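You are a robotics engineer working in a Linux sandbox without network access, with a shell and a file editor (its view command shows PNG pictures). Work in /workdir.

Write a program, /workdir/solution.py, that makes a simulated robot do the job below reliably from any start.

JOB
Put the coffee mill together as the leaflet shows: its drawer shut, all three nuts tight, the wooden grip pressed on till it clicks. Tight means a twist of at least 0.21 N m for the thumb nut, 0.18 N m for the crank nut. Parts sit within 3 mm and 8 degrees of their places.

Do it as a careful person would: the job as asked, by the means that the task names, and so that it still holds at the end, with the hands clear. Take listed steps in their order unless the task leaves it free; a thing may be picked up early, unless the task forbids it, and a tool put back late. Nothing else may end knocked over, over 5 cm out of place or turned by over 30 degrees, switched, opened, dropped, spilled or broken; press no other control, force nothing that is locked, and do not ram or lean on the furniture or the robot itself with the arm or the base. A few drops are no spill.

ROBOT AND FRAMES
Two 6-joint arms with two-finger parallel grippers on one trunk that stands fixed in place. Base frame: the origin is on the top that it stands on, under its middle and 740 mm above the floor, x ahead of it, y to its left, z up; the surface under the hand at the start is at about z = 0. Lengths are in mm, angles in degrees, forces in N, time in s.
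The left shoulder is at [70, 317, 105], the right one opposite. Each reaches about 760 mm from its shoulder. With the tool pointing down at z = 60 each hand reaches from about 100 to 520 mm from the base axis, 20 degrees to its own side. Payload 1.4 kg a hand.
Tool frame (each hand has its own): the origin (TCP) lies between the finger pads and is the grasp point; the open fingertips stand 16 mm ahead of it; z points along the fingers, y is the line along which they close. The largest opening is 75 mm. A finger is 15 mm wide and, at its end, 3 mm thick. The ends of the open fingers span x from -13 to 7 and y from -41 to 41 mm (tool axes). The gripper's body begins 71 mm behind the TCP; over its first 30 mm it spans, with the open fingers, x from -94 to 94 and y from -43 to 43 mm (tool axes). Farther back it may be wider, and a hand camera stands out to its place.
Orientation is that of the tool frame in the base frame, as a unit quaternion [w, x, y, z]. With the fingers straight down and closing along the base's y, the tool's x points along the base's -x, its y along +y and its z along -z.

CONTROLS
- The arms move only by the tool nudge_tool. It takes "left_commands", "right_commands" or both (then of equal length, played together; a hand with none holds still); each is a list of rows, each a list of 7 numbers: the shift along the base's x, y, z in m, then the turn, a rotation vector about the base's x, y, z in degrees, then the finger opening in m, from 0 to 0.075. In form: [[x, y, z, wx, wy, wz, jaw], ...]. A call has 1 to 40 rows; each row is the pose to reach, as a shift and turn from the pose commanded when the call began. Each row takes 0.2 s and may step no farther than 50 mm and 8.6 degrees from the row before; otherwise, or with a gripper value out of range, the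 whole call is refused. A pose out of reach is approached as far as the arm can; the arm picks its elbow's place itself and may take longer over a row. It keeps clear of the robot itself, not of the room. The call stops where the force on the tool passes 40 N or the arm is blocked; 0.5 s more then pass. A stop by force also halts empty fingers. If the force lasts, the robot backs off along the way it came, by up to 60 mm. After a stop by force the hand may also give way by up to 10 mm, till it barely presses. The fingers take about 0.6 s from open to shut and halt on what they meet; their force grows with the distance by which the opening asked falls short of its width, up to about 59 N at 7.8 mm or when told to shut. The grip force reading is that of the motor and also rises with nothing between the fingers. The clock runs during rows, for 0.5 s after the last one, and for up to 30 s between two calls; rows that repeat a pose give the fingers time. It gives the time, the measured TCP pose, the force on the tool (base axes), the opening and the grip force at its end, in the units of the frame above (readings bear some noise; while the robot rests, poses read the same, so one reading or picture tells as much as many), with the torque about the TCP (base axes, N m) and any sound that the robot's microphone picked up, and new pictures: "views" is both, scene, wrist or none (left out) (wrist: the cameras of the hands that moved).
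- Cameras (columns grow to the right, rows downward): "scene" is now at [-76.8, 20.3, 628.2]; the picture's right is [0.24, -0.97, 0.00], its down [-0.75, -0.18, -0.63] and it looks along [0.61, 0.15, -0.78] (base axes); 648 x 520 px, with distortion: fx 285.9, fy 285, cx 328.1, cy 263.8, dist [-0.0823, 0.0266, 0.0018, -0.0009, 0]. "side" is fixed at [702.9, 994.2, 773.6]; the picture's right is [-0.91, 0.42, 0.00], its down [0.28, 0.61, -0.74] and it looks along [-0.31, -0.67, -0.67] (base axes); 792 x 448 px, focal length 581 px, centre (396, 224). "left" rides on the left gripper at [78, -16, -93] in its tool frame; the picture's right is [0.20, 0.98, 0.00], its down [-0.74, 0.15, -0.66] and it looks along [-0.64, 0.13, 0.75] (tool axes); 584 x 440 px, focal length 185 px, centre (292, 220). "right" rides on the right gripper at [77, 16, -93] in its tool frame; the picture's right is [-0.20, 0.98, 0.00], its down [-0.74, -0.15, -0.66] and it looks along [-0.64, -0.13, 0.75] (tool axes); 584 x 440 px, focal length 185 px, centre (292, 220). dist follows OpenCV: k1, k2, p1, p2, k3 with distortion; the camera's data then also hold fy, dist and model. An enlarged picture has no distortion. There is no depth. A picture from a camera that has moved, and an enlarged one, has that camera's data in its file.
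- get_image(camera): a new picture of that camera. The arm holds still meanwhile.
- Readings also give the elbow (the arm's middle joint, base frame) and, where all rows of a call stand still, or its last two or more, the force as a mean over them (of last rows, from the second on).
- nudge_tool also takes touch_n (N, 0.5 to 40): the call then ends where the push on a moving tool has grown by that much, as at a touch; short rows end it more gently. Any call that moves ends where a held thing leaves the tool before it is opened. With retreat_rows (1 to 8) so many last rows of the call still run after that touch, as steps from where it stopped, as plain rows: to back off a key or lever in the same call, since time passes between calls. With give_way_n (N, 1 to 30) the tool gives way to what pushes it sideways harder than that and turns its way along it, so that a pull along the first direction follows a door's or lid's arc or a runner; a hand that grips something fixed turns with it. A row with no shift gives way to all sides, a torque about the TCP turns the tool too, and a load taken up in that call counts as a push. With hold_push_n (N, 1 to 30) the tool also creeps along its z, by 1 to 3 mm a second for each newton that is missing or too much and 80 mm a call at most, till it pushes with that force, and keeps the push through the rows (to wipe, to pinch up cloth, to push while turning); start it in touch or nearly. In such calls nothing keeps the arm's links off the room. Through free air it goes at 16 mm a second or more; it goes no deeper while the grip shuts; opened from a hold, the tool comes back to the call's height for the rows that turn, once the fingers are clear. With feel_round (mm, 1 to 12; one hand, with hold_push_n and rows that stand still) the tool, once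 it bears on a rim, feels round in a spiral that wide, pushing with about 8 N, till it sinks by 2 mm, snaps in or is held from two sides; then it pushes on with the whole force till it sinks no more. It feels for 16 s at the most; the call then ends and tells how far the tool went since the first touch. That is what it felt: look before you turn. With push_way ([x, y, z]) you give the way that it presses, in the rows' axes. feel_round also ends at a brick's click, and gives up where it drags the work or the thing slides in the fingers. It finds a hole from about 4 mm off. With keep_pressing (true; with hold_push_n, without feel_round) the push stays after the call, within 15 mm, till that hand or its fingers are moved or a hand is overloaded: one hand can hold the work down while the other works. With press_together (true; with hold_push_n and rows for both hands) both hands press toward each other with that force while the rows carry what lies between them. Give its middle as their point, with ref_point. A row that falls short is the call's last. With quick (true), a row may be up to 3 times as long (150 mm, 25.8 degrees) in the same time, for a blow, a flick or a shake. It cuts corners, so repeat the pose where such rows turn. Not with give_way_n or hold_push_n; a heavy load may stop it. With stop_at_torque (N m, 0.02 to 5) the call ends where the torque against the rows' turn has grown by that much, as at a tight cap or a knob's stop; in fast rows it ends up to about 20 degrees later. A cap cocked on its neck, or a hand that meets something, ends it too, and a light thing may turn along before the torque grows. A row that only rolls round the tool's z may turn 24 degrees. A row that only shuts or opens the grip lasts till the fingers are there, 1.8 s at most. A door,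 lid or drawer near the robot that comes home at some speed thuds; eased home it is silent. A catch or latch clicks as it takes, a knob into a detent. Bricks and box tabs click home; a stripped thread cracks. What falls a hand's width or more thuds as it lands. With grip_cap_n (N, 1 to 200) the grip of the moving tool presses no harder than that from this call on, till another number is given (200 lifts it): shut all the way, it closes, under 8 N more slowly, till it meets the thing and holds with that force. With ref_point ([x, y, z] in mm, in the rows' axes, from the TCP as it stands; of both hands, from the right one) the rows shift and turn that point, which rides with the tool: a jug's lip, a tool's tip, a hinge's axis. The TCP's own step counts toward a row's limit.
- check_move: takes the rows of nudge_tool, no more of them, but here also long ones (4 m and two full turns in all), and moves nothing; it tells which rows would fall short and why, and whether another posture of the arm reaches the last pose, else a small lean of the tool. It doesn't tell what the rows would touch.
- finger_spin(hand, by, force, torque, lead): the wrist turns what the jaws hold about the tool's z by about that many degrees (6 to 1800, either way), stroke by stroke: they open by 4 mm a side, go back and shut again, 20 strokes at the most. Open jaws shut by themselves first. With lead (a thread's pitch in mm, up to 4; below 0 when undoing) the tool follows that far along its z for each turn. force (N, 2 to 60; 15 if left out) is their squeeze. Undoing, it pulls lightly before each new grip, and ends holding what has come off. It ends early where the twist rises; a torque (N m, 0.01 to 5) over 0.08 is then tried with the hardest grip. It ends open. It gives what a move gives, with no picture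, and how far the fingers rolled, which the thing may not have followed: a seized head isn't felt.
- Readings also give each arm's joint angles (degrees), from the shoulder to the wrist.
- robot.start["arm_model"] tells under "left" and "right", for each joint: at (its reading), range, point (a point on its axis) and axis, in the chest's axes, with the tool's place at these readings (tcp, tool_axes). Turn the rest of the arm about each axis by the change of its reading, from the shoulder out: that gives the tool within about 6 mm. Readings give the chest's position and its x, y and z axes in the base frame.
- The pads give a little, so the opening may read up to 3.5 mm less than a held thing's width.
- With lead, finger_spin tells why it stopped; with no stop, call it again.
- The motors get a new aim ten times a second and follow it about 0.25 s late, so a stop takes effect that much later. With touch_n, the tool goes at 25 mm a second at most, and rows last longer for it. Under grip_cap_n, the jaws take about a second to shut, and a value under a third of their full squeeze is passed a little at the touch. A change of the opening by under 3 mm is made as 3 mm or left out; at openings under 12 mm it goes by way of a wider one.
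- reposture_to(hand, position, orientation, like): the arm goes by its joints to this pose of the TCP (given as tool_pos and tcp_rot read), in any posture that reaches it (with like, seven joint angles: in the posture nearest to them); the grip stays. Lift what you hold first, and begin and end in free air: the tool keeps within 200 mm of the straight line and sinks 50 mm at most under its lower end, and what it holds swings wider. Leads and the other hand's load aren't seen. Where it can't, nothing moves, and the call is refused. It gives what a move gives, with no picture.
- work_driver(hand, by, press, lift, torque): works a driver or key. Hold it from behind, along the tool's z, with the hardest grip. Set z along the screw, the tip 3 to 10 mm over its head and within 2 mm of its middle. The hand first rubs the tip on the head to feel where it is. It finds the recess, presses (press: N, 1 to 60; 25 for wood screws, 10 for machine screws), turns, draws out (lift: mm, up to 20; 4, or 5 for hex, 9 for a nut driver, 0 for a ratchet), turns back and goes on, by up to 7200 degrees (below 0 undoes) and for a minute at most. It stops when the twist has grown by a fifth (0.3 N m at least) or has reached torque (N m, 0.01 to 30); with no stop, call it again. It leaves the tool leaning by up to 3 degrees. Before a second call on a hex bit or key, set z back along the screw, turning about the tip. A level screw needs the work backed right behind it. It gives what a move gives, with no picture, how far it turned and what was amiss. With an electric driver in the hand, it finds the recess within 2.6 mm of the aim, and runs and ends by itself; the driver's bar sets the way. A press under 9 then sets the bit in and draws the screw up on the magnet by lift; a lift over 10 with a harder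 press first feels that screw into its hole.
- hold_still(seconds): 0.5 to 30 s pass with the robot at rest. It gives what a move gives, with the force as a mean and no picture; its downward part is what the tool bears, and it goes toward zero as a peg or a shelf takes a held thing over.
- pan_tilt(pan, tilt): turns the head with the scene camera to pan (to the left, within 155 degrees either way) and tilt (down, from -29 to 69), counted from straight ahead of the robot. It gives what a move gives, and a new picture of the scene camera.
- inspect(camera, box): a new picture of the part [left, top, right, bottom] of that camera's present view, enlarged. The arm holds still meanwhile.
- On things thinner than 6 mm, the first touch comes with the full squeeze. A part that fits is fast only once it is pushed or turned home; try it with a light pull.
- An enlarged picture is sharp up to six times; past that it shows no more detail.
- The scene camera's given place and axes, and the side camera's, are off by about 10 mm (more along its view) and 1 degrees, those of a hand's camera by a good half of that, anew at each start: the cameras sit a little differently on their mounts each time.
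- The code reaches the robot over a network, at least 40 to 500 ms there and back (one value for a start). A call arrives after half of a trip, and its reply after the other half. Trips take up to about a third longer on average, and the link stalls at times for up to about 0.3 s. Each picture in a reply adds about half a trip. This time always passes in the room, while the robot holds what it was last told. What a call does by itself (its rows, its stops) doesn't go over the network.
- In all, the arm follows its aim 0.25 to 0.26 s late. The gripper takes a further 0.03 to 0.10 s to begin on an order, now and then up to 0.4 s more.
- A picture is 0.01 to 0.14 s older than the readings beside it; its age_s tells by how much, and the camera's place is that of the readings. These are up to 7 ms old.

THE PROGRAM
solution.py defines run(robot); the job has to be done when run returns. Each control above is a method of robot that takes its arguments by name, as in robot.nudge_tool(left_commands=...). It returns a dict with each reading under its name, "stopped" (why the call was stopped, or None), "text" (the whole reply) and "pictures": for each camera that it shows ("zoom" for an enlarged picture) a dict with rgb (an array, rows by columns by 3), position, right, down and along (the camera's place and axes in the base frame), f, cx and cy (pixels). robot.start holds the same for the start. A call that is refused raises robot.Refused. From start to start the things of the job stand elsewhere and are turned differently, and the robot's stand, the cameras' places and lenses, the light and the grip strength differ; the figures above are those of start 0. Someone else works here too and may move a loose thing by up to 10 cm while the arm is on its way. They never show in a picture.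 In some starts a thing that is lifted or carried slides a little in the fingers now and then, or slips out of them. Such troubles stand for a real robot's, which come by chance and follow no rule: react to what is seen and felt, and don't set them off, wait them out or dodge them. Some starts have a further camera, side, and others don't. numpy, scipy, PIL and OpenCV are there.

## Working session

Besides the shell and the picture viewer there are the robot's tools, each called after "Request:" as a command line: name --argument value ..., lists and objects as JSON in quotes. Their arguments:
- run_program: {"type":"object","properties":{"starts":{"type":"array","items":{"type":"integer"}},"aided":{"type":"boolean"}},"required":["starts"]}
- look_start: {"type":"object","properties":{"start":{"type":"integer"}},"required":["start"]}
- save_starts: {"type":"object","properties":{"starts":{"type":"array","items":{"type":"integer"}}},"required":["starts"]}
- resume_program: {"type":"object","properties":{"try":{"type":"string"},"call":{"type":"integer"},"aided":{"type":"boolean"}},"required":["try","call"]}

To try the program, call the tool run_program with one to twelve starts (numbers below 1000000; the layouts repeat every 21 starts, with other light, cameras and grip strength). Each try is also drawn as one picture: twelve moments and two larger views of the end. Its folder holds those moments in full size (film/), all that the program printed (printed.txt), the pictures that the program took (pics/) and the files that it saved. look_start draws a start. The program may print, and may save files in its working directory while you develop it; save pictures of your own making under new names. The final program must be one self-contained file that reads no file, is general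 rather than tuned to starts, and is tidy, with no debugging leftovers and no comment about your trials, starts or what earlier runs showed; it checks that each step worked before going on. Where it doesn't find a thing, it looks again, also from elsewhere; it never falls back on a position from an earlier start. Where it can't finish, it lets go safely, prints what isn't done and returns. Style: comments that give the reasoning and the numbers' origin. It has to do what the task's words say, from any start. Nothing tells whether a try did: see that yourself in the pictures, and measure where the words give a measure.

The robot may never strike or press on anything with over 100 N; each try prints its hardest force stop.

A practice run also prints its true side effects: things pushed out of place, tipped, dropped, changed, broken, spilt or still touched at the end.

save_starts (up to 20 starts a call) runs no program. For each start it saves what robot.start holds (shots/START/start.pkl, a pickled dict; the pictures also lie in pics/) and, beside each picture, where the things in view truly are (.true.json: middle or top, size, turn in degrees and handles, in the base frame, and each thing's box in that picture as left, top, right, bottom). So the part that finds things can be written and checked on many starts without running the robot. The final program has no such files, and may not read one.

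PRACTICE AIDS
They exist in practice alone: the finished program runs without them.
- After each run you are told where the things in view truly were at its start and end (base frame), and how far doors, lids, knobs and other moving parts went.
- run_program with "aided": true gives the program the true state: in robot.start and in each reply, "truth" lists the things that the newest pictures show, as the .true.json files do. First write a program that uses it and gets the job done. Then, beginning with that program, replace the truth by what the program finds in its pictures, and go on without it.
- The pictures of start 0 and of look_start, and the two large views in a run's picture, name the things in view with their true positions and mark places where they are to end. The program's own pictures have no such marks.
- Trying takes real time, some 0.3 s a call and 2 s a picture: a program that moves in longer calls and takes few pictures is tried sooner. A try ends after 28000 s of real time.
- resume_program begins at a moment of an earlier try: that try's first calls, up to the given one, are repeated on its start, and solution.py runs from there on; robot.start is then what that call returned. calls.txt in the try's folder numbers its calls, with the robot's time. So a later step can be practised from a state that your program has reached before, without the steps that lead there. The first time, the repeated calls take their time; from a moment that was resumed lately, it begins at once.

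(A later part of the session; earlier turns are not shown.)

```bash
cd /workdir; for s in 209 204 219 220 211 212 214 215 202; do echo $s $(./lg 056_start$s "STEP 18" "STEP 19" | grep -c "sink") $(./lg 056_start$s "STEP 18" "STEP 19" | grep "heard\|TROUBLE" | sed 's/.*\(heard[^]]*\).*/\1/' | tr '\n' ' '); done; cat tmp/ed.py; cat tmp/sim.py | head -80; ./lg 056_start203 "STEP 0" | grep "rake\|STEP\|TROUBLE" | cut -c1-120 | head -60
```

```text
209 0 heard: snap'
204 0 heard: snap'
219 1 heard: snap'
220 0 heard: snap'
211 2 heard: snap'
212 3 heard: snap'
214 0 heard: snap'
215 2 heard: snap'
202 9 TROUBLE #700 1301s the arm would meet the robot ['fit_grip', 'put_on', 'fetch', 'shift', 'w', 'take_thing', 'come_in', 'line', 'glide', 'play'] TROUBLE #756 1385s the wooden grip sticks on its way ['fit_grip', 'put_on', 'w', 'feel_in'] heard: snap'
def sub(p,a,b,n=1):
    p='/workdir/src/'+p+'.py'; s=open(p).read(); assert a in s,(p,a); open(p,'w').write(s.replace(a,b,n))
def cut(p,a,b,new=''):
    """replace from the start of a up to (not including) b"""
    p='/workdir/src/'+p+'.py'; s=open(p).read(); i=s.index(a); j=s.index(b,i) if b else len(s); open(p,'w').write(s[:i]+new+s[j:])
"""Kinematic dry run of the whole job with perfect sight."""
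from tmp.fake import *
import traceback
LEAF=pickle.load(open('/workdir/tmp/leaf.pkl','rb'))
def true_pose(t):
    k,off=NAMES[t['name']]
    if k is GRIP: return flat(*t['centre'][:2],t['yaw'])@pose(-apply(GRIP.stances[0],GRIP.middle)*(1,1,0))@GRIP.stances[0]
    return flat(*t['centre'][:2],t['yaw'],t['foot_top_z'][0])@pose((*off,0))
OUT=[]
def say(*a): OUT.append(' '.join(map(str,a))); V and print(*a,flush=True)
class Fake(Mill):
    def __init__(s,k,jig=0):
        T,table,start,mounts=LEAF[k]; s.robot=None; s.arms={x:Arm(x,s) for x in SIDES}; s.take(start); s.bearings=Bearings(mounts); s.things=[]; s.table=table; s.clock=0; s.width={}; s.refuted=[]; s.spindle_drawn=False; s.shunned=[]; s.under_way=None
        rng=np.random.default_rng(jig); G=flat(*rng.normal(0,6,2),rng.normal(0,1)) if jig else np.eye(4)
        for t in L[str(k)]:
            th=Thing(NAMES[t['name']][0],G@true_pose(t),s); s.things.append(th)
            if th.kind is CASE: s.bearings.forget_case(th.lying,1,1)
            if th.kind is SPINDLE: s.things.append(Thing(BLOCK,flat(*th.lying[:2,3],yaw_of(th.lying)),s))
        s.things.append(Thing(LEAFLET,T,s))
    def survey(s):
        for arm in s.arms.values():
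            arm.line(shifted(arm.T,20*Z)); arm.follow([arm.true_q,solve_arm(arm.side,parked(arm.side,arm.q[0]))],rest=1)
        s.park()
    def check_things(s): s.clock+=1.5
    def find_case(s,name): s.clock+=1; return True
    def sight_loose(s,t,name): s.clock+=1; return (None,Fit(t.T))
    def lay(s,*a): pass
    def sight_tilt(s,*a): pass
    def sight_seated(s,t,*a): s.clock+=1; return Fit(t.T)
    def sight_held(s,arm,*a,**k): s.clock+=1; return Fit(arm.held.T)
    def close_on(s,arm,grasp,*a,**k): s.width[arm.side]=grasp.width; return Mill.close_on(s,arm,grasp,*a,**k)
    def sight_spindle(s,n): return None
    def reach_crank(s,way): s.width[way.side]=way.grasp.width; say('      crank hold',D(way),'crank %.0f'%s.crank, 'CRANKED'*(abs(s.crank)>20)); return Mill.reach_crank(s,way)
    def rake(s,t,way): s.width[way.side]=0; say('      RAKE',t.kind.name,D(way),t.middle[:2],way.extra); Mill.rake(s,t,way)
    def stroked(s,nut,*a): s.turns=nut.turned/360
    def screw(s,nut,way,helper=None): say('      screw',D(way)); s.turns=0; s.span=way.extra; Mill.screw(s,nut,way,helper)
    def take_thing(s,t,way): say('      take',t.kind.name,D(way),t.middle[:2]); Mill.take_thing(s,t,way)
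    def put_down(s,way): say('      PUT DOWN',s.arms[way.side].held.kind.name,way.goal[:2,3]); Mill.put_down(s,way)
    def slide_case(s,way): say('      SLIDE',D(way),s.bearings.case()[:2,3],round(yaw_of(s.bearings.case())),'->',way.goal[:2,3],round(yaw_of(way.goal))); Mill.slide_case(s,way)
    def swing_crank(s,g,b): say('      SWING %.0f'%s.crank,g); Mill.swing_crank(s,g,b)
    def troubled(s,t): say('   TROUBLE',t,[f.name for f in traceback.extract_tb(t.__traceback__)][1:])
def D(x): return '(%s lean %.0f sc %.0f %s)'%(x.side,math.degrees(math.acos(np.clip(-x.grasp.tool[2,2],-1,1))),x.score,x.extra if np.isscalar(x.extra) else '')
def play(self,aims,jaws=None,pressing=False,**o):
    b=self.rig; jaws=np.broadcast_to(self.jaw if jaws is None else jaws,len(aims)); b.clock+=0.2*len(aims)+0.8; prev=self.aim; f=3 if o.get('quick') else 1
    who=[x.name for x in traceback.extract_stack()][-5:-1]
    for A in aims:
        d,a=apart(prev,A); prev=A
        if d>50*f or a>8.6*f: say('   STEP TOO LONG',round(d),round(a,1),who)
        if slack(self.side,A)<-4 : say('   REACH',round(slack(self.side,A)),who); break
    self.aim=self.read=aims[-1]; self.q=solve_arm(self.side,self.aim); self.jaw=float(jaws[-1])
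    if self.jaw>self.gap or self.jaw>b.width.get(self.side,0): self.gap=self.jaw
    else: self.gap=max(b.width.get(self.side,0)-1,0)
    self.buckled=False
    other=self.other; g=least_gap(b.arm_balls(self.side,self.true_q,self.gap),b.arm_balls(other.side,other.true_q,other.gap))
    if g<0: say('   ARMS TOUCH',round(g),who)
    return dict(text='click',stopped='torque' if 'stop_at_torque' in o and b.turns>6 else None)
Arm.play=play
def may_reach(self,T,jaw):
    room=self.rig.room(self); q=solve_arm(self.side,T); return room.leeway(q,room.balls(q,jaw))>float(os.environ.get('GAP',3))
Arm.may_reach=may_reach
g['print']=lambda *a:None
def go(k,jig=0):
    OUT.clear(); b=Fake(k,jig); t0=time.process_time(); ok=True
    for step in b.steps():
        say('  ',step[0],'%.0fs cpu %.0f'%(b.clock,time.process_time()-t0))
        try: b.insist(*step[1:])
        except Trouble as e: say('FAILED',step[0],e); ok=False; break
        except Exception: say('CRASH',traceback.format_exc()); ok=False; break
    if ok: b.stand_clear()
    txt='\n'.join(OUT); open(f'/workdir/tmp/sim{k}.txt','w').write(txt+'\n')
    print(k,'OK' if ok else OUT[-1][-600:],'sim %.0f cpu %.0f'%(b.clock,time.process_time()-t0),{w:txt.count(w) for w in ('PUT DOWN','RAKE','SLIDE','SWING','CRANKED','would meet','TROUBLE','TOO LONG','REACH','TOUCH') if w in txt},flush=True)
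    return b
V=False
if __name__=='__main__':
    V=len(sys.argv)==2
    for k in sys.argv[1:]: go(*map(int,k.split(':')))
STEP 0 find the parts #0 0s cpu 0 real 0
STEP 1 make way for the drawer #55 71s cpu 7 real 106
STEP 2 put the drawer in #59 73s cpu 8 real 111
STEP 3 shut the drawer #95 128s cpu 11 real 188
STEP 4 bring the case within reach #110 148s cpu 11 real 214
STEP 5 put the outer burr on #170 239s cpu 18 real 347
STEP 6 put the spindle on #193 270s cpu 21 real 392
STEP 7 put the thrust washer on #221 303s cpu 23 real 446
STEP 8 put the cone burr on #244 338s cpu 25 real 499
STEP 9 put the sleeve on #269 374s cpu 27 real 558
STEP 10 put the hopper on #297 410s cpu 29 real 618
 > rake #300 410s cpu 30 hopper way(left lean 68 w0 score -33 extra blk [])
 > rake #311 430s cpu 31 hopper way(left lean 58 w0 score -16 extra blk [])
 TROUBLE #313 434s the hopper has been moved ['fit', 'put_on', 'fetch', 'shift', 'w', 'rake', 'approach']
 > rake #319 436s cpu 32 hopper way(left lean 61 w0 score -19 extra blk [])
 > rake #331 453s cpu 34 hopper way(left lean 57 w0 score -12 extra blk [])
 > rake #340 470s cpu 35 hopper way(left lean 56 w0 score -10 extra blk [])
 > rake #349 483s cpu 36 hopper way(left lean 53 w0 score -9 extra blk [])
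 > rake #360 503s cpu 37 hopper way(left lean 50 w0 score -7 extra blk [])
 > rake #368 515s cpu 39 hopper way(left lean 47 w0 score -6 extra blk [])
 > rake #379 530s cpu 40 hopper way(left lean 45 w0 score -5 extra blk [])
 > rake #390 545s cpu 42 hopper way(left lean 44 w0 score -4 extra blk [])
 > rake #401 561s cpu 43 hopper way(left lean 42 w0 score -3 extra blk [])
 > rake #412 576s cpu 45 hopper way(left lean 40 w0 score -2 extra blk [])
 > rake #422 590s cpu 46 hopper way(left lean 40 w0 score -2 extra blk [])
STEP 11 tighten the first thumb nut #467 669s cpu 52 real 976
STEP 12 tighten the second thumb nut #576 899s cpu 54 real 1427
STEP 13 put the hopper cover on #650 1068s cpu 57 real 1747
 > rake #652 1068s cpu 58 hopper cover way(right lean 56 w0 score -11 extra blk [])
 > rake #665 1095s cpu 60 hopper cover way(right lean 53 w0 score -9 extra blk [])
 > rake #677 1119s cpu 62 hopper cover way(right lean 47 w0 score -6 extra blk [])
STEP 14 put the grind ring on #709 1173s cpu 64 real 1893
STEP 15 put the lock ring on #734 1211s cpu 67 real 1969
STEP 16 put the crank arm on #758 1245s cpu 69 real 2028
STEP 17 tighten the crank nut #818 1332s cpu 74 real 2217
STEP 18 press the wooden grip on #907 1536s cpu 78 real 3080
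 TROUBLE #973 1635s the grip doesn't click home ['fit_grip']
 TROUBLE #986 1657s the grip doesn't click home ['fit_grip']
 TROUBLE #999 1678s the grip doesn't click home ['fit_grip']
 TROUBLE #1012 1702s the grip doesn't click home ['fit_grip']
 TROUBLE #1024 1721s the grip doesn't click home ['fit_grip']
 TROUBLE #1036 1736s the grip doesn't click home ['fit_grip']
 TROUBLE #1048 1754s the grip doesn't click home ['fit_grip']
 TROUBLE #1060 1769s the grip doesn't click home ['fit_grip']
 TROUBLE #1072 1788s the grip doesn't click home ['fit_grip']
 TROUBLE #1084 1806s the grip doesn't click home ['fit_grip']
```

```bash
cd /workdir; ./lg 056_start202 "STEP 18" "STEP 19" -s | cut -c1-140 | grep -v sight_case | tail -42; ./lg 056_start203 "STEP 10" "STEP 11" | cut -c1-120 | head -48; for s in 219 211 212 215; do ./lg 056_start$s "STEP 18" "STEP 19" -s | grep -v "sight_case\|sight_loose" | cut -c1-120; done
```

```text
 > take_thing #721 1333s cpu 55 wooden grip way(right lean 100 w24 score 20 extra blk [])
 sight_loose v176 #724 wooden grip right => fit(0.60 n574 s1.9 [ 3.8 -2. 0. 0.3 -0.2 0.5]) 
 sight_held v177 #728 right => None 
 sight_held v178 #729 right => fit(0.59 n241 s6.1 [ 1.4 2.4 -0.5 -1.3 0.8 -0.3]) 
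 sight_held v179 #732 right => fit(0.59 n400 s1.8 [ 0.2 0.2 0.3 0. -0.3 0.1]) 
 sight_seated v184 #737 crank arm right 1.0 2.0 2.0 5.0 => fit(0.67 n437 s1.9 [-2.9 -0.5 0.7 0.6 1.3 0.2]) 
 > feel_in #737 1355s cpu 57 right
 sink #742 False [ 72.4 -3. 207.7] -> [ 72. -3.7 204.4] short 2.1 F [-0.5, -0.3, 2.8]
 sink #748 False [ 71.2 -4.7 208. ] -> [ 71.5 -3.4 204.8] short 2.5 F [-0.2, 0.8, 1.3]
 sink #752 True [ 73.2 -3.6 208.2] -> [ 73.8 -2.8 202.9] short 0.7 F [0.0, 0.0, 2.0]
 sink #754 True [ 73.8 -2.8 202.9] -> [ 73.4 -3.4 197.8] short -0.5 F [-0.6, -0.3, 0.8]
 sink #755 False [ 73.4 -3.4 197.8] -> [ 74.2 -3.5 196.5] short 3.2 F [0.8, -1.0, 1.3]
 TROUBLE #756 1385s the wooden grip sticks on its way ['fit_grip', 'put_on', 'w', 'feel_in']
 sight_seated v187 #761 crank arm scene 1.0 2.0 2.0 5.0 => fit(0.76 n81 s1.8 [ 0.9 0.1 0.7 -2. -2.7 0.6]) 
 > put_away #761 1387s cpu 58 right
 > put_down #761 1387s cpu 58 way(right lean 101 w24 score 20 extra blk [])
 sight_held v188 #763 right => fit(0.65 n387 s0.5 [ 0.1 0. -0.1 0. -0. 0.1]) 
 sink #765 True [215.5 103.3 18. ] -> [215.6 104. 12.6] short 0.1 F [-2.6, -2.2, 0.8]
 sight_loose v189 #768 wooden grip right => fit(0.71 n498 s1.9 [ 0.6 -0.5 -1.7 -0.4 0.2 -8.2]) 
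 > take_thing #768 1401s cpu 61 wooden grip way(right lean 100 w24 score 20 extra blk [])
 sight_loose v190 #771 wooden grip right => fit(0.63 n578 s1.5 [ 1.2 -1.3 -1. 0.3 -0.1 0.4]) 
 sight_held v191 #775 right => fit(0.43 n250 s2.3 [-0.7 0.5 1.9 0.7 -0.4 1.4]) 
 sight_held v192 #778 right => None 
 sight_held v193 #779 right => fit(0.44 n220 s1.7 [ 0.9 0.2 -1.2 -1.5 0.4 0.6]) 
 sight_seated v198 #784 crank arm right 1.0 2.0 2.0 5.0 => fit(0.67 n449 s1.7 [-2.3 0.9 0. 1.2 1.5 0. ]) 
 > feel_in #784 1425s cpu 65 right
 sink #789 True [ 72.6 -5.1 208.4] -> [ 72.6 -5.2 201.5] short -1.0 F [0.8, -1.1, 1.8]
 sink #790 False [ 72.6 -5.2 201.5] -> [ 72.6 -5. 201.1] short 2.6 F [0.2, -0.7, 2.3]
 sink #796 True [ 73.4 -3.1 208.8] -> [ 73.3 -3.4 203.2] short 0.8 F [-0.2, -0.2, 1.3]
 sink #797 False [ 73.3 -3.4 203.2] -> [ 72.8 -3. 201.6] short 3.1 F [-0.4, -0.4, 2.1]
 sink #802 True [ 71.4 -5.9 207.7] -> [ 71. -5. 201.9] short -0.6 F [-0.4, 0.5, 2.2]
 sink #803 False [ 71. -5. 201.9] -> [ 71.2 -5.4 201. ] short 2.4 F [-0.1, 0.1, 1.2]
 sink #809 True [ 74. -4.9 208.9] -> [ 73.6 -4.4 202.3] short -0.2 F [-1.2, -0.8, 1.1]
 sink #810 False [ 73.6 -4.4 202.3] -> [ 73.1 -5.9 201.4] short 2.9 F [-0.3, 0.1, 2.3]
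 sink #816 True [ 70.7 -4.5 207.3] -> [ 70.9 -4. 202.4] short -0.1 F [-0.1, 0.3, 1.4]
 sink #817 False [ 70.9 -4. 202.4] -> [ 70.7 -3.5 201.2] short 2.6 F [-0.6, 0.9, 2.6]
 sink #820 True [ 74.7 -3.6 208.6] -> [ 75.4 -3.6 203.4] short 0.9 F [0.0, 0.0, 1.0]
 sink #821 True [ 75.4 -3.6 203.4] -> [ 75.5 -3.5 199. ] short 0.5 F [0.8, -0.1, 1.7]
 sink #822 True [ 75.5 -3.5 199. ] -> [ 74.7 -4. 192.8] short -0.6 F [0.6, 0.0, 1.6]
 > reach_crank #824 1487s cpu 66 way(right lean 90 w48 score 17 extra blk [])
 sight_seated v199 #826 crank arm right 1.0 2.0 2.0 5.0 => fit(0.62 n286 s1.2 [ 1.6 -0.9 0.6 0.9 -0.2 -0.2]) 
 !! #829 1502s nudge_tool None ["right joints allow a turn about the tool's z of: [20.0, -210.0]", 'heard: snap']
STEP 10 put the hopper on #297 410s cpu 29 real 618
 > rake #300 410s cpu 30 hopper way(left lean 68 w0 score -33 extra blk [])
 sight_loose v109 #303 hopper left => fit(0.81 n373 s1.1 [-0.2 -0.4 -0.9 0. -0.2 0.5]) 
 sight_loose v110 #311 hopper left => fit(0.41 n220 s1.4 [-1.1 3.1 -1.5 -0. -0.1 -4.7]) 
 > rake #311 430s cpu 31 hopper way(left lean 58 w0 score -16 extra blk [])
 sight_loose v111 #313 hopper left => fit(0.83 n452 s2.4 [22.7 -3.5 -1.3 -0. 0.1 15.7]) 
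 TROUBLE #313 434s the hopper has been moved ['fit', 'put_on', 'fetch', 'shift', 'w', 'rake', 'approach']
 > rake #319 436s cpu 32 hopper way(left lean 61 w0 score -19 extra blk [])
 sight_loose v116 #321 hopper left => fit(0.79 n444 s1.4 [-0.1 -4. -0.3 0.1 0.1 -0.5]) 
 sight_loose v117 #331 hopper left => fit(0.77 n269 s2.7 [10.6 3.3 -0.3 0.1 1.3 11. ]) 
 > rake #331 453s cpu 34 hopper way(left lean 57 w0 score -12 extra blk [])
 sight_loose v118 #333 hopper left => fit(0.80 n309 s0.9 [ 1.4 -3.2 -1. 0. -0. -1. ]) 
 sight_loose v119 #340 hopper left => fit(0.84 n372 s2.1 [12.9 -0.2 0.1 0.3 0.2 4.1]) 
 > rake #340 470s cpu 35 hopper way(left lean 56 w0 score -10 extra blk [])
 sight_loose v120 #342 hopper left => fit(0.82 n191 s0.8 [ 1. 0.2 -0.9 -0.1 -0. -0.2]) 
 sight_loose v121 #349 hopper left => fit(0.82 n378 s2.0 [12. 0.8 0.2 0.3 0.3 6.4]) 
 > rake #349 483s cpu 36 hopper way(left lean 53 w0 score -9 extra blk [])
 sight_loose v122 #351 hopper left => fit(0.84 n475 s0.9 [ 1. 2.1 -1.2 0.1 0.1 -0.4]) 
 sight_loose v123 #360 hopper left => fit(0.84 n268 s1.8 [13.1 -0.5 -1.3 0.1 0.1 4.9]) 
 > rake #360 503s cpu 37 hopper way(left lean 50 w0 score -7 extra blk [])
 sight_loose v124 #362 hopper left => fit(0.86 n474 s1.6 [ 2.6 -2.9 -1.8 0.1 0.2 -0.3]) 
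 sight_loose v125 #368 hopper left => fit(0.85 n269 s1.8 [12.4 3.1 -1.3 0.2 0.1 5.8]) 
 > rake #368 515s cpu 39 hopper way(left lean 47 w0 score -6 extra blk [])
 sight_loose v126 #370 hopper left => fit(0.87 n474 s1.6 [ 2.4 -3.2 -1.7 0.1 0.2 -0.2]) 
 sight_loose v127 #379 hopper left => fit(0.85 n470 s2.0 [13.5 2.9 -1.5 0.1 0.1 5.2]) 
 > rake #379 530s cpu 40 hopper way(left lean 45 w0 score -5 extra blk [])
 sight_loose v128 #381 hopper left => fit(0.86 n468 s1.7 [ 2.5 -1.3 -2. 0.1 0.2 -0.2]) 
 sight_loose v129 #390 hopper left => fit(0.84 n468 s1.8 [14.2 -1. -1.1 0.2 0.1 2.5]) 
 > rake #390 545s cpu 42 hopper way(left lean 44 w0 score -4 extra blk [])
 sight_loose v130 #392 hopper left => fit(0.86 n469 s1.9 [ 1.5 -2.7 -2.2 0.1 0.3 -0.2]) 
 sight_loose v131 #401 hopper left => fit(0.85 n468 s1.9 [13.3 2.5 -1.3 0.2 0.1 4.5]) 
 > rake #401 561s cpu 43 hopper way(left lean 42 w0 score -3 extra blk [])
 sight_loose v132 #403 hopper left => fit(0.86 n470 s2.0 [ 2.4 -2.1 -2.2 0.2 0.2 -0.1]) 
 sight_loose v133 #412 hopper left => fit(0.85 n464 s1.9 [11.7 1.5 -1.3 0.2 0.1 4.4]) 
 > rake #412 576s cpu 45 hopper way(left lean 40 w0 score -2 extra blk [])
 sight_loose v134 #414 hopper left => fit(0.84 n461 s2.5 [ 1.7 -3.1 -2.8 0.2 0.2 -0.2]) 
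 sight_loose v135 #422 hopper left => fit(0.86 n462 s1.9 [12.1 2. -1.4 0.2 0.1 4.1]) 
 > rake #422 590s cpu 46 hopper way(left lean 40 w0 score -2 extra blk [])
 sight_loose v136 #424 hopper left => fit(0.81 n459 s1.9 [ 2.3 -2.7 -1.9 0.2 0.2 -0.2]) 
 sight_loose v137 #431 hopper left => fit(0.82 n450 s2.3 [ 3.6 6. -2.3 0.2 0.1 7.5]) 
 > clear #431 604s cpu 47 way(left lean 54 w57 score -10 extra blk ['crank arm']) None 0.0
 > take_thing #431 604s cpu 47 crank arm way(left lean 41 w14 score 16 extra blk [])
 sight_loose v138 #433 crank arm left => fit(0.72 n270 s3.0 [-0.6 -0.6 -2.9 0.1 -0. -0.3]) 
 sight_held v139 #438 left => fit(0.46 n198 s1.3 [-0.1 -0.1 0.6 1.4 -0.7 0. ]) 
 > put_down #438 617s cpu 48 way(left lean 41 w14 score 20 extra blk [])
 sight_held v140 #440 left => fit(0.48 n342 s0.5 [ 0. -0.1 -0. 0. 0.1 -0.1]) 
 sink #442 False [307.2 -29.5 5.4] -> [310.5 -26.6 6. ] short 4.8 F [-0.6, 1.4, 7.7]
 > take_thing #444 631s cpu 49 hopper way(left lean 54 w57 score 8 extra blk [])
STEP 18 press the wooden grip on #687 1360s cpu 61 real 3087
 sight_seated v189 #689 crank arm scene 1.0 2.0 2.0 5.0 => fit(0.74 n433 s2.3 [ 0.9 0.4 -1.5 1. -1.4 -8.2]) 
 > take_thing #689 1360s cpu 63 wooden grip way(right lean 86 w38 score 12 extra blk [])
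 sight_held v191 #697 right => fit(0.76 n490 s1.6 [-0. 0. 0.4 2.3 -0. -0.6]) 
 > put_down #697 1380s cpu 63 way(right lean 86 w38 score 12 extra blk [])
 sight_held v192 #699 right => fit(0.76 n491 s0.3 [-0. -0. -0. 0.7 -0.5 0. ]) 
 sink #701 True [274.2 -62.6 17.3] -> [274.4 -61.8 12.9] short 0.3 F [-1.1, 0.6, 1.9]
 > take_thing #703 1391s cpu 64 wooden grip way(right lean 85 w24 score 17 extra blk [])
 sight_held v194 #710 right => fit(0.48 n438 s1.0 [0.3 0.4 0. 0.4 0.4 0.5]) 
 sight_held v195 #712 right => fit(0.45 n436 s0.7 [ 0. 0. 0.9 -0.9 0.8 -0.1]) 
 sight_seated v200 #717 crank arm right 1.0 2.0 2.0 5.0 => fit(0.74 n472 s1.9 [-0.8 -1.8 1.5 -0.4 1.5 -1.1]) 
 > feel_in #717 1413s cpu 68 right
 sink #722 False [ 70.5 -8.9 207.7] -> [ 70.8 -9. 203.7] short 1.2 F [1.1, -1.0, 1.1]
 sink #726 True [ 72.3 -10.1 209. ] -> [ 71.8 -10.1 202.3] short -0.2 F [-0.2, -0.2, 1.0]
 sink #727 True [ 71.8 -10.1 202.3] -> [ 72.3 -10.3 198.6] short 0.2 F [0.2, 0.0, 1.8]
 sink #728 True [ 72.3 -10.3 198.6] -> [ 72.2 -9.6 193.6] short 0.1 F [-0.2, -0.5, 1.6]
 > reach_crank #730 1437s cpu 68 way(right lean 90 w48 score 17 extra blk [])
 sight_seated v201 #732 crank arm right 1.0 2.0 2.0 5.0 => fit(0.63 n210 s2.2 [ 2.1 -2.1 -1.5 0.4 0.2 -0.7]) 
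 !! #735 1452s nudge_tool None ["right joints allow a turn about the tool's z of: [200.0, -20.0]", 'heard: snap']
STEP 18 press the wooden grip on #825 1516s cpu 69 real 3458
 sight_seated v197 #827 crank arm scene 1.0 2.0 2.0 5.0 => fit(0.69 n428 s2.0 [ 0.6 0.8 -1.1 1.6 -2. -5.4]) 
 > take_thing #827 1516s cpu 70 wooden grip way(left lean 85 w24 score 19 extra blk [])
 sight_held v199 #837 left => None 
 sight_held v200 #838 left => fit(0.63 n383 s6.6 [ 2.8 0.9 1.7 -2.5 9.4 1. ]) 
 sight_held v201 #840 left => fit(0.51 n381 s1.7 [ 0.2 -0.1 0.2 -0.2 -0.1 -0. ]) 
 sight_seated v206 #845 crank arm left 1.0 2.0 2.0 5.0 => fit(0.67 n461 s3.1 [-0.5 -1.7 3.4 -0.3 2.2 -1.8]) 
 > feel_in #845 1542s cpu 73 left
 sink #849 False [ 70.4 -6.4 210. ] -> [ 71.5 -6.4 206. ] short 2.1 F [0.1, 1.6, 2.1]
 sink #854 False [ 71.4 -5.8 209.6] -> [ 71.1 -5.7 206.2] short 2.4 F [1.3, -0.2, -1.3]
 sink #859 True [ 71.2 -7.9 209.5] -> [ 71.2 -8.6 203.9] short 0.1 F [0.4, 1.5, 1.1]
 sink #860 True [ 71.2 -8.6 203.9] -> [ 71.6 -8.8 199.6] short -0.3 F [0.2, 2.1, 1.7]
 sink #861 True [ 71.6 -8.8 199.6] -> [ 69.7 -8.6 195.2] short 0.3 F [-1.5, 0.1, 0.7]
 > reach_crank #864 1576s cpu 73 way(right lean 90 w48 score 17 extra blk [])
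 sight_seated v207 #866 crank arm right 1.0 2.0 2.0 5.0 => fit(0.54 n157 s2.1 [-1.9 -2.2 -1.9 -1.2 0.3 -0.5]) 
 !! #869 1592s nudge_tool None ["right joints allow a turn about the tool's z of: [200.0, -20.0]", 'heard: snap']
STEP 18 press the wooden grip on #764 1328s cpu 59 real 2965
 sight_seated v183 #766 crank arm scene 1.0 2.0 2.0 5.0 => fit(0.60 n422 s1.4 [-0.1 0. -1.4 0.1 -1.1 -4.8]) 
 > take_thing #766 1328s cpu 60 wooden grip way(right lean 85 w24 score 19 extra blk [])
 sight_held v185 #774 right => fit(0.44 n212 s1.2 [ 0.1 -0. 0.7 -0.7 2.9 -0.6]) 
 sight_held v186 #776 right => fit(0.47 n206 s1.1 [-0.1 0.2 0.4 0.3 -1.9 -0.2]) 
 sight_seated v191 #781 crank arm right 1.0 2.0 2.0 5.0 => fit(0.65 n459 s2.5 [-0.8 -1.4 2.9 0.5 1.3 -0.4]) 
 > feel_in #781 1352s cpu 62 right
 sink #786 False [ 71. -3.6 210.6] -> [ 71.4 -3.3 206.3] short 2.1 F [-1.2, -0.9, 2.2]
 sink #792 False [ 72.2 -3.9 210.3] -> [ 71. -3.6 206.1] short 1.8 F [-0.5, -1.4, 2.9]
 sink #798 False [ 68.8 -3. 211. ] -> [ 69.6 -3.6 206.2] short 2.1 F [0.5, -1.2, 1.8]
 sink #803 True [ 73.8 -4.6 209.4] -> [ 74.3 -4.5 205. ] short 0.9 F [0.0, -0.4, 2.2]
 sink #804 True [ 74.3 -4.5 205. ] -> [ 74.5 -4.1 200.8] short 0.7 F [-0.5, -0.7, 1.7]
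 sink #805 True [ 74.5 -4.1 200.8] -> [ 73.6 -3.6 195.7] short 0.6 F [-0.6, 3.6, -0.7]
 > reach_crank #807 1388s cpu 62 way(right lean 90 w48 score 16 extra blk [])
 sight_seated v192 #809 crank arm right 1.0 2.0 2.0 5.0 => fit(0.43 n136 s1.2 [-0.4 1. -0.6 1.6 -0.3 0.5]) 
 !! #811 1405s nudge_tool None ["right joints allow a turn about the tool's z of: [20.0, -200.0]", 'heard: snap']
STEP 18 press the wooden grip on #743 1412s cpu 54 real 3002
 sight_seated v194 #745 crank arm scene 1.0 2.0 2.0 5.0 => fit(0.76 n435 s1.8 [ 0.3 0.1 -0.8 -0.9 0. -8.3]) 
 > take_thing #745 1412s cpu 56 wooden grip way(right lean 86 w38 score 6 extra blk [])
 sight_held v196 #756 right => fit(0.76 n504 s2.6 [ 0.7 -0.7 0.3 2.9 -2.4 -0.5]) 
 > put_down #756 1432s cpu 57 way(right lean 86 w38 score 11 extra blk [])
 sight_held v197 #758 right => fit(0.75 n501 s0.4 [ 0. 0. -0.1 0.3 -0.1 0.1]) 
 sink #760 False [217.2 250.9 19.5] -> [216.9 250.9 14.7] short 2.2 F [0.0, -0.1, 1.2]
 > take_thing #762 1443s cpu 57 wooden grip way(left lean 85 w24 score 19 extra blk [])
 sight_held v199 #770 left => fit(0.50 n296 s0.9 [ 0. 0.1 -0.1 -1.7 -1.8 -0.3]) 
 sight_held v200 #772 left => fit(0.42 n386 s0.8 [-0. -0. 0.9 0.4 0.8 0.1]) 
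 sight_seated v205 #777 crank arm left 1.0 2.0 2.0 5.0 => fit(0.70 n474 s1.7 [ 0. 1.2 2.2 0.3 -0.1 0.8]) 
 > feel_in #777 1464s cpu 60 left
 sink #781 False [ 70.7 -7.7 208.8] -> [ 70.7 -7.7 205.7] short 2.0 F [2.0, -0.3, 2.1]
 sink #784 True [ 72.3 -6.9 209.1] -> [ 71.6 -6.9 204.4] short 0.8 F [0.8, 0.4, 1.9]
 sink #785 True [ 71.6 -6.9 204.4] -> [ 72.4 -6.6 200.2] short 0.6 F [-0.4, 0.7, 1.8]
 sink #786 True [ 72.4 -6.6 200.2] -> [ 72.3 -7.3 195.1] short 0.5 F [-0.2, -0.7, 0.2]
 > reach_crank #788 1486s cpu 60 way(left lean 90 w48 score 17 extra blk [])
 sight_seated v206 #790 crank arm left 1.0 2.0 2.0 5.0 => fit(0.60 n143 s1.5 [-0.4 1.3 -1.4 1.9 0.4 0. ]) 
 !! #793 1503s nudge_tool None ["left joints allow a turn about the tool's z of: [20.0, -200.0]", 'heard: snap']
```

```bash
cd /workdir && wc -l src/*.py && cat mk simall
```

```text
   189 src/a_geom.py
    98 src/b_mesh.py
   160 src/c_parts.py
   299 src/d_vision.py
   175 src/d_wcolour.py
   133 src/e_bearings.py
   254 src/f_room.py
   200 src/g_rig.py
   280 src/h_bench.py
   379 src/i_survey.py
   217 src/j_grasps.py
   391 src/k_plan.py
   293 src/l_hands.py
   517 src/m_mill.py
    59 src/x_basic.py
   130 src/x_dev.py
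  3774 total
#!/bin/bash
cd /workdir; cat src/[a-w]_*.py src/x_dev.py "$@" > solution.py; python3 -m py_compile solution.py
#!/bin/bash
cd /workdir; A=(); B=(); i=0; for k in "$@"; do if ((i%2)); then B+=($k); else A+=($k); fi; i=$((i+1)); done
./py tmp/sim.py "${A[@]}" "" > tmp/o1.txt 2>/dev/null & ./py tmp/sim.py "${B[@]}" "" > tmp/o2.txt 2>/dev/null; wait; cat tmp/o1.txt tmp/o2.txt | sort -n | cut -c1-200
```

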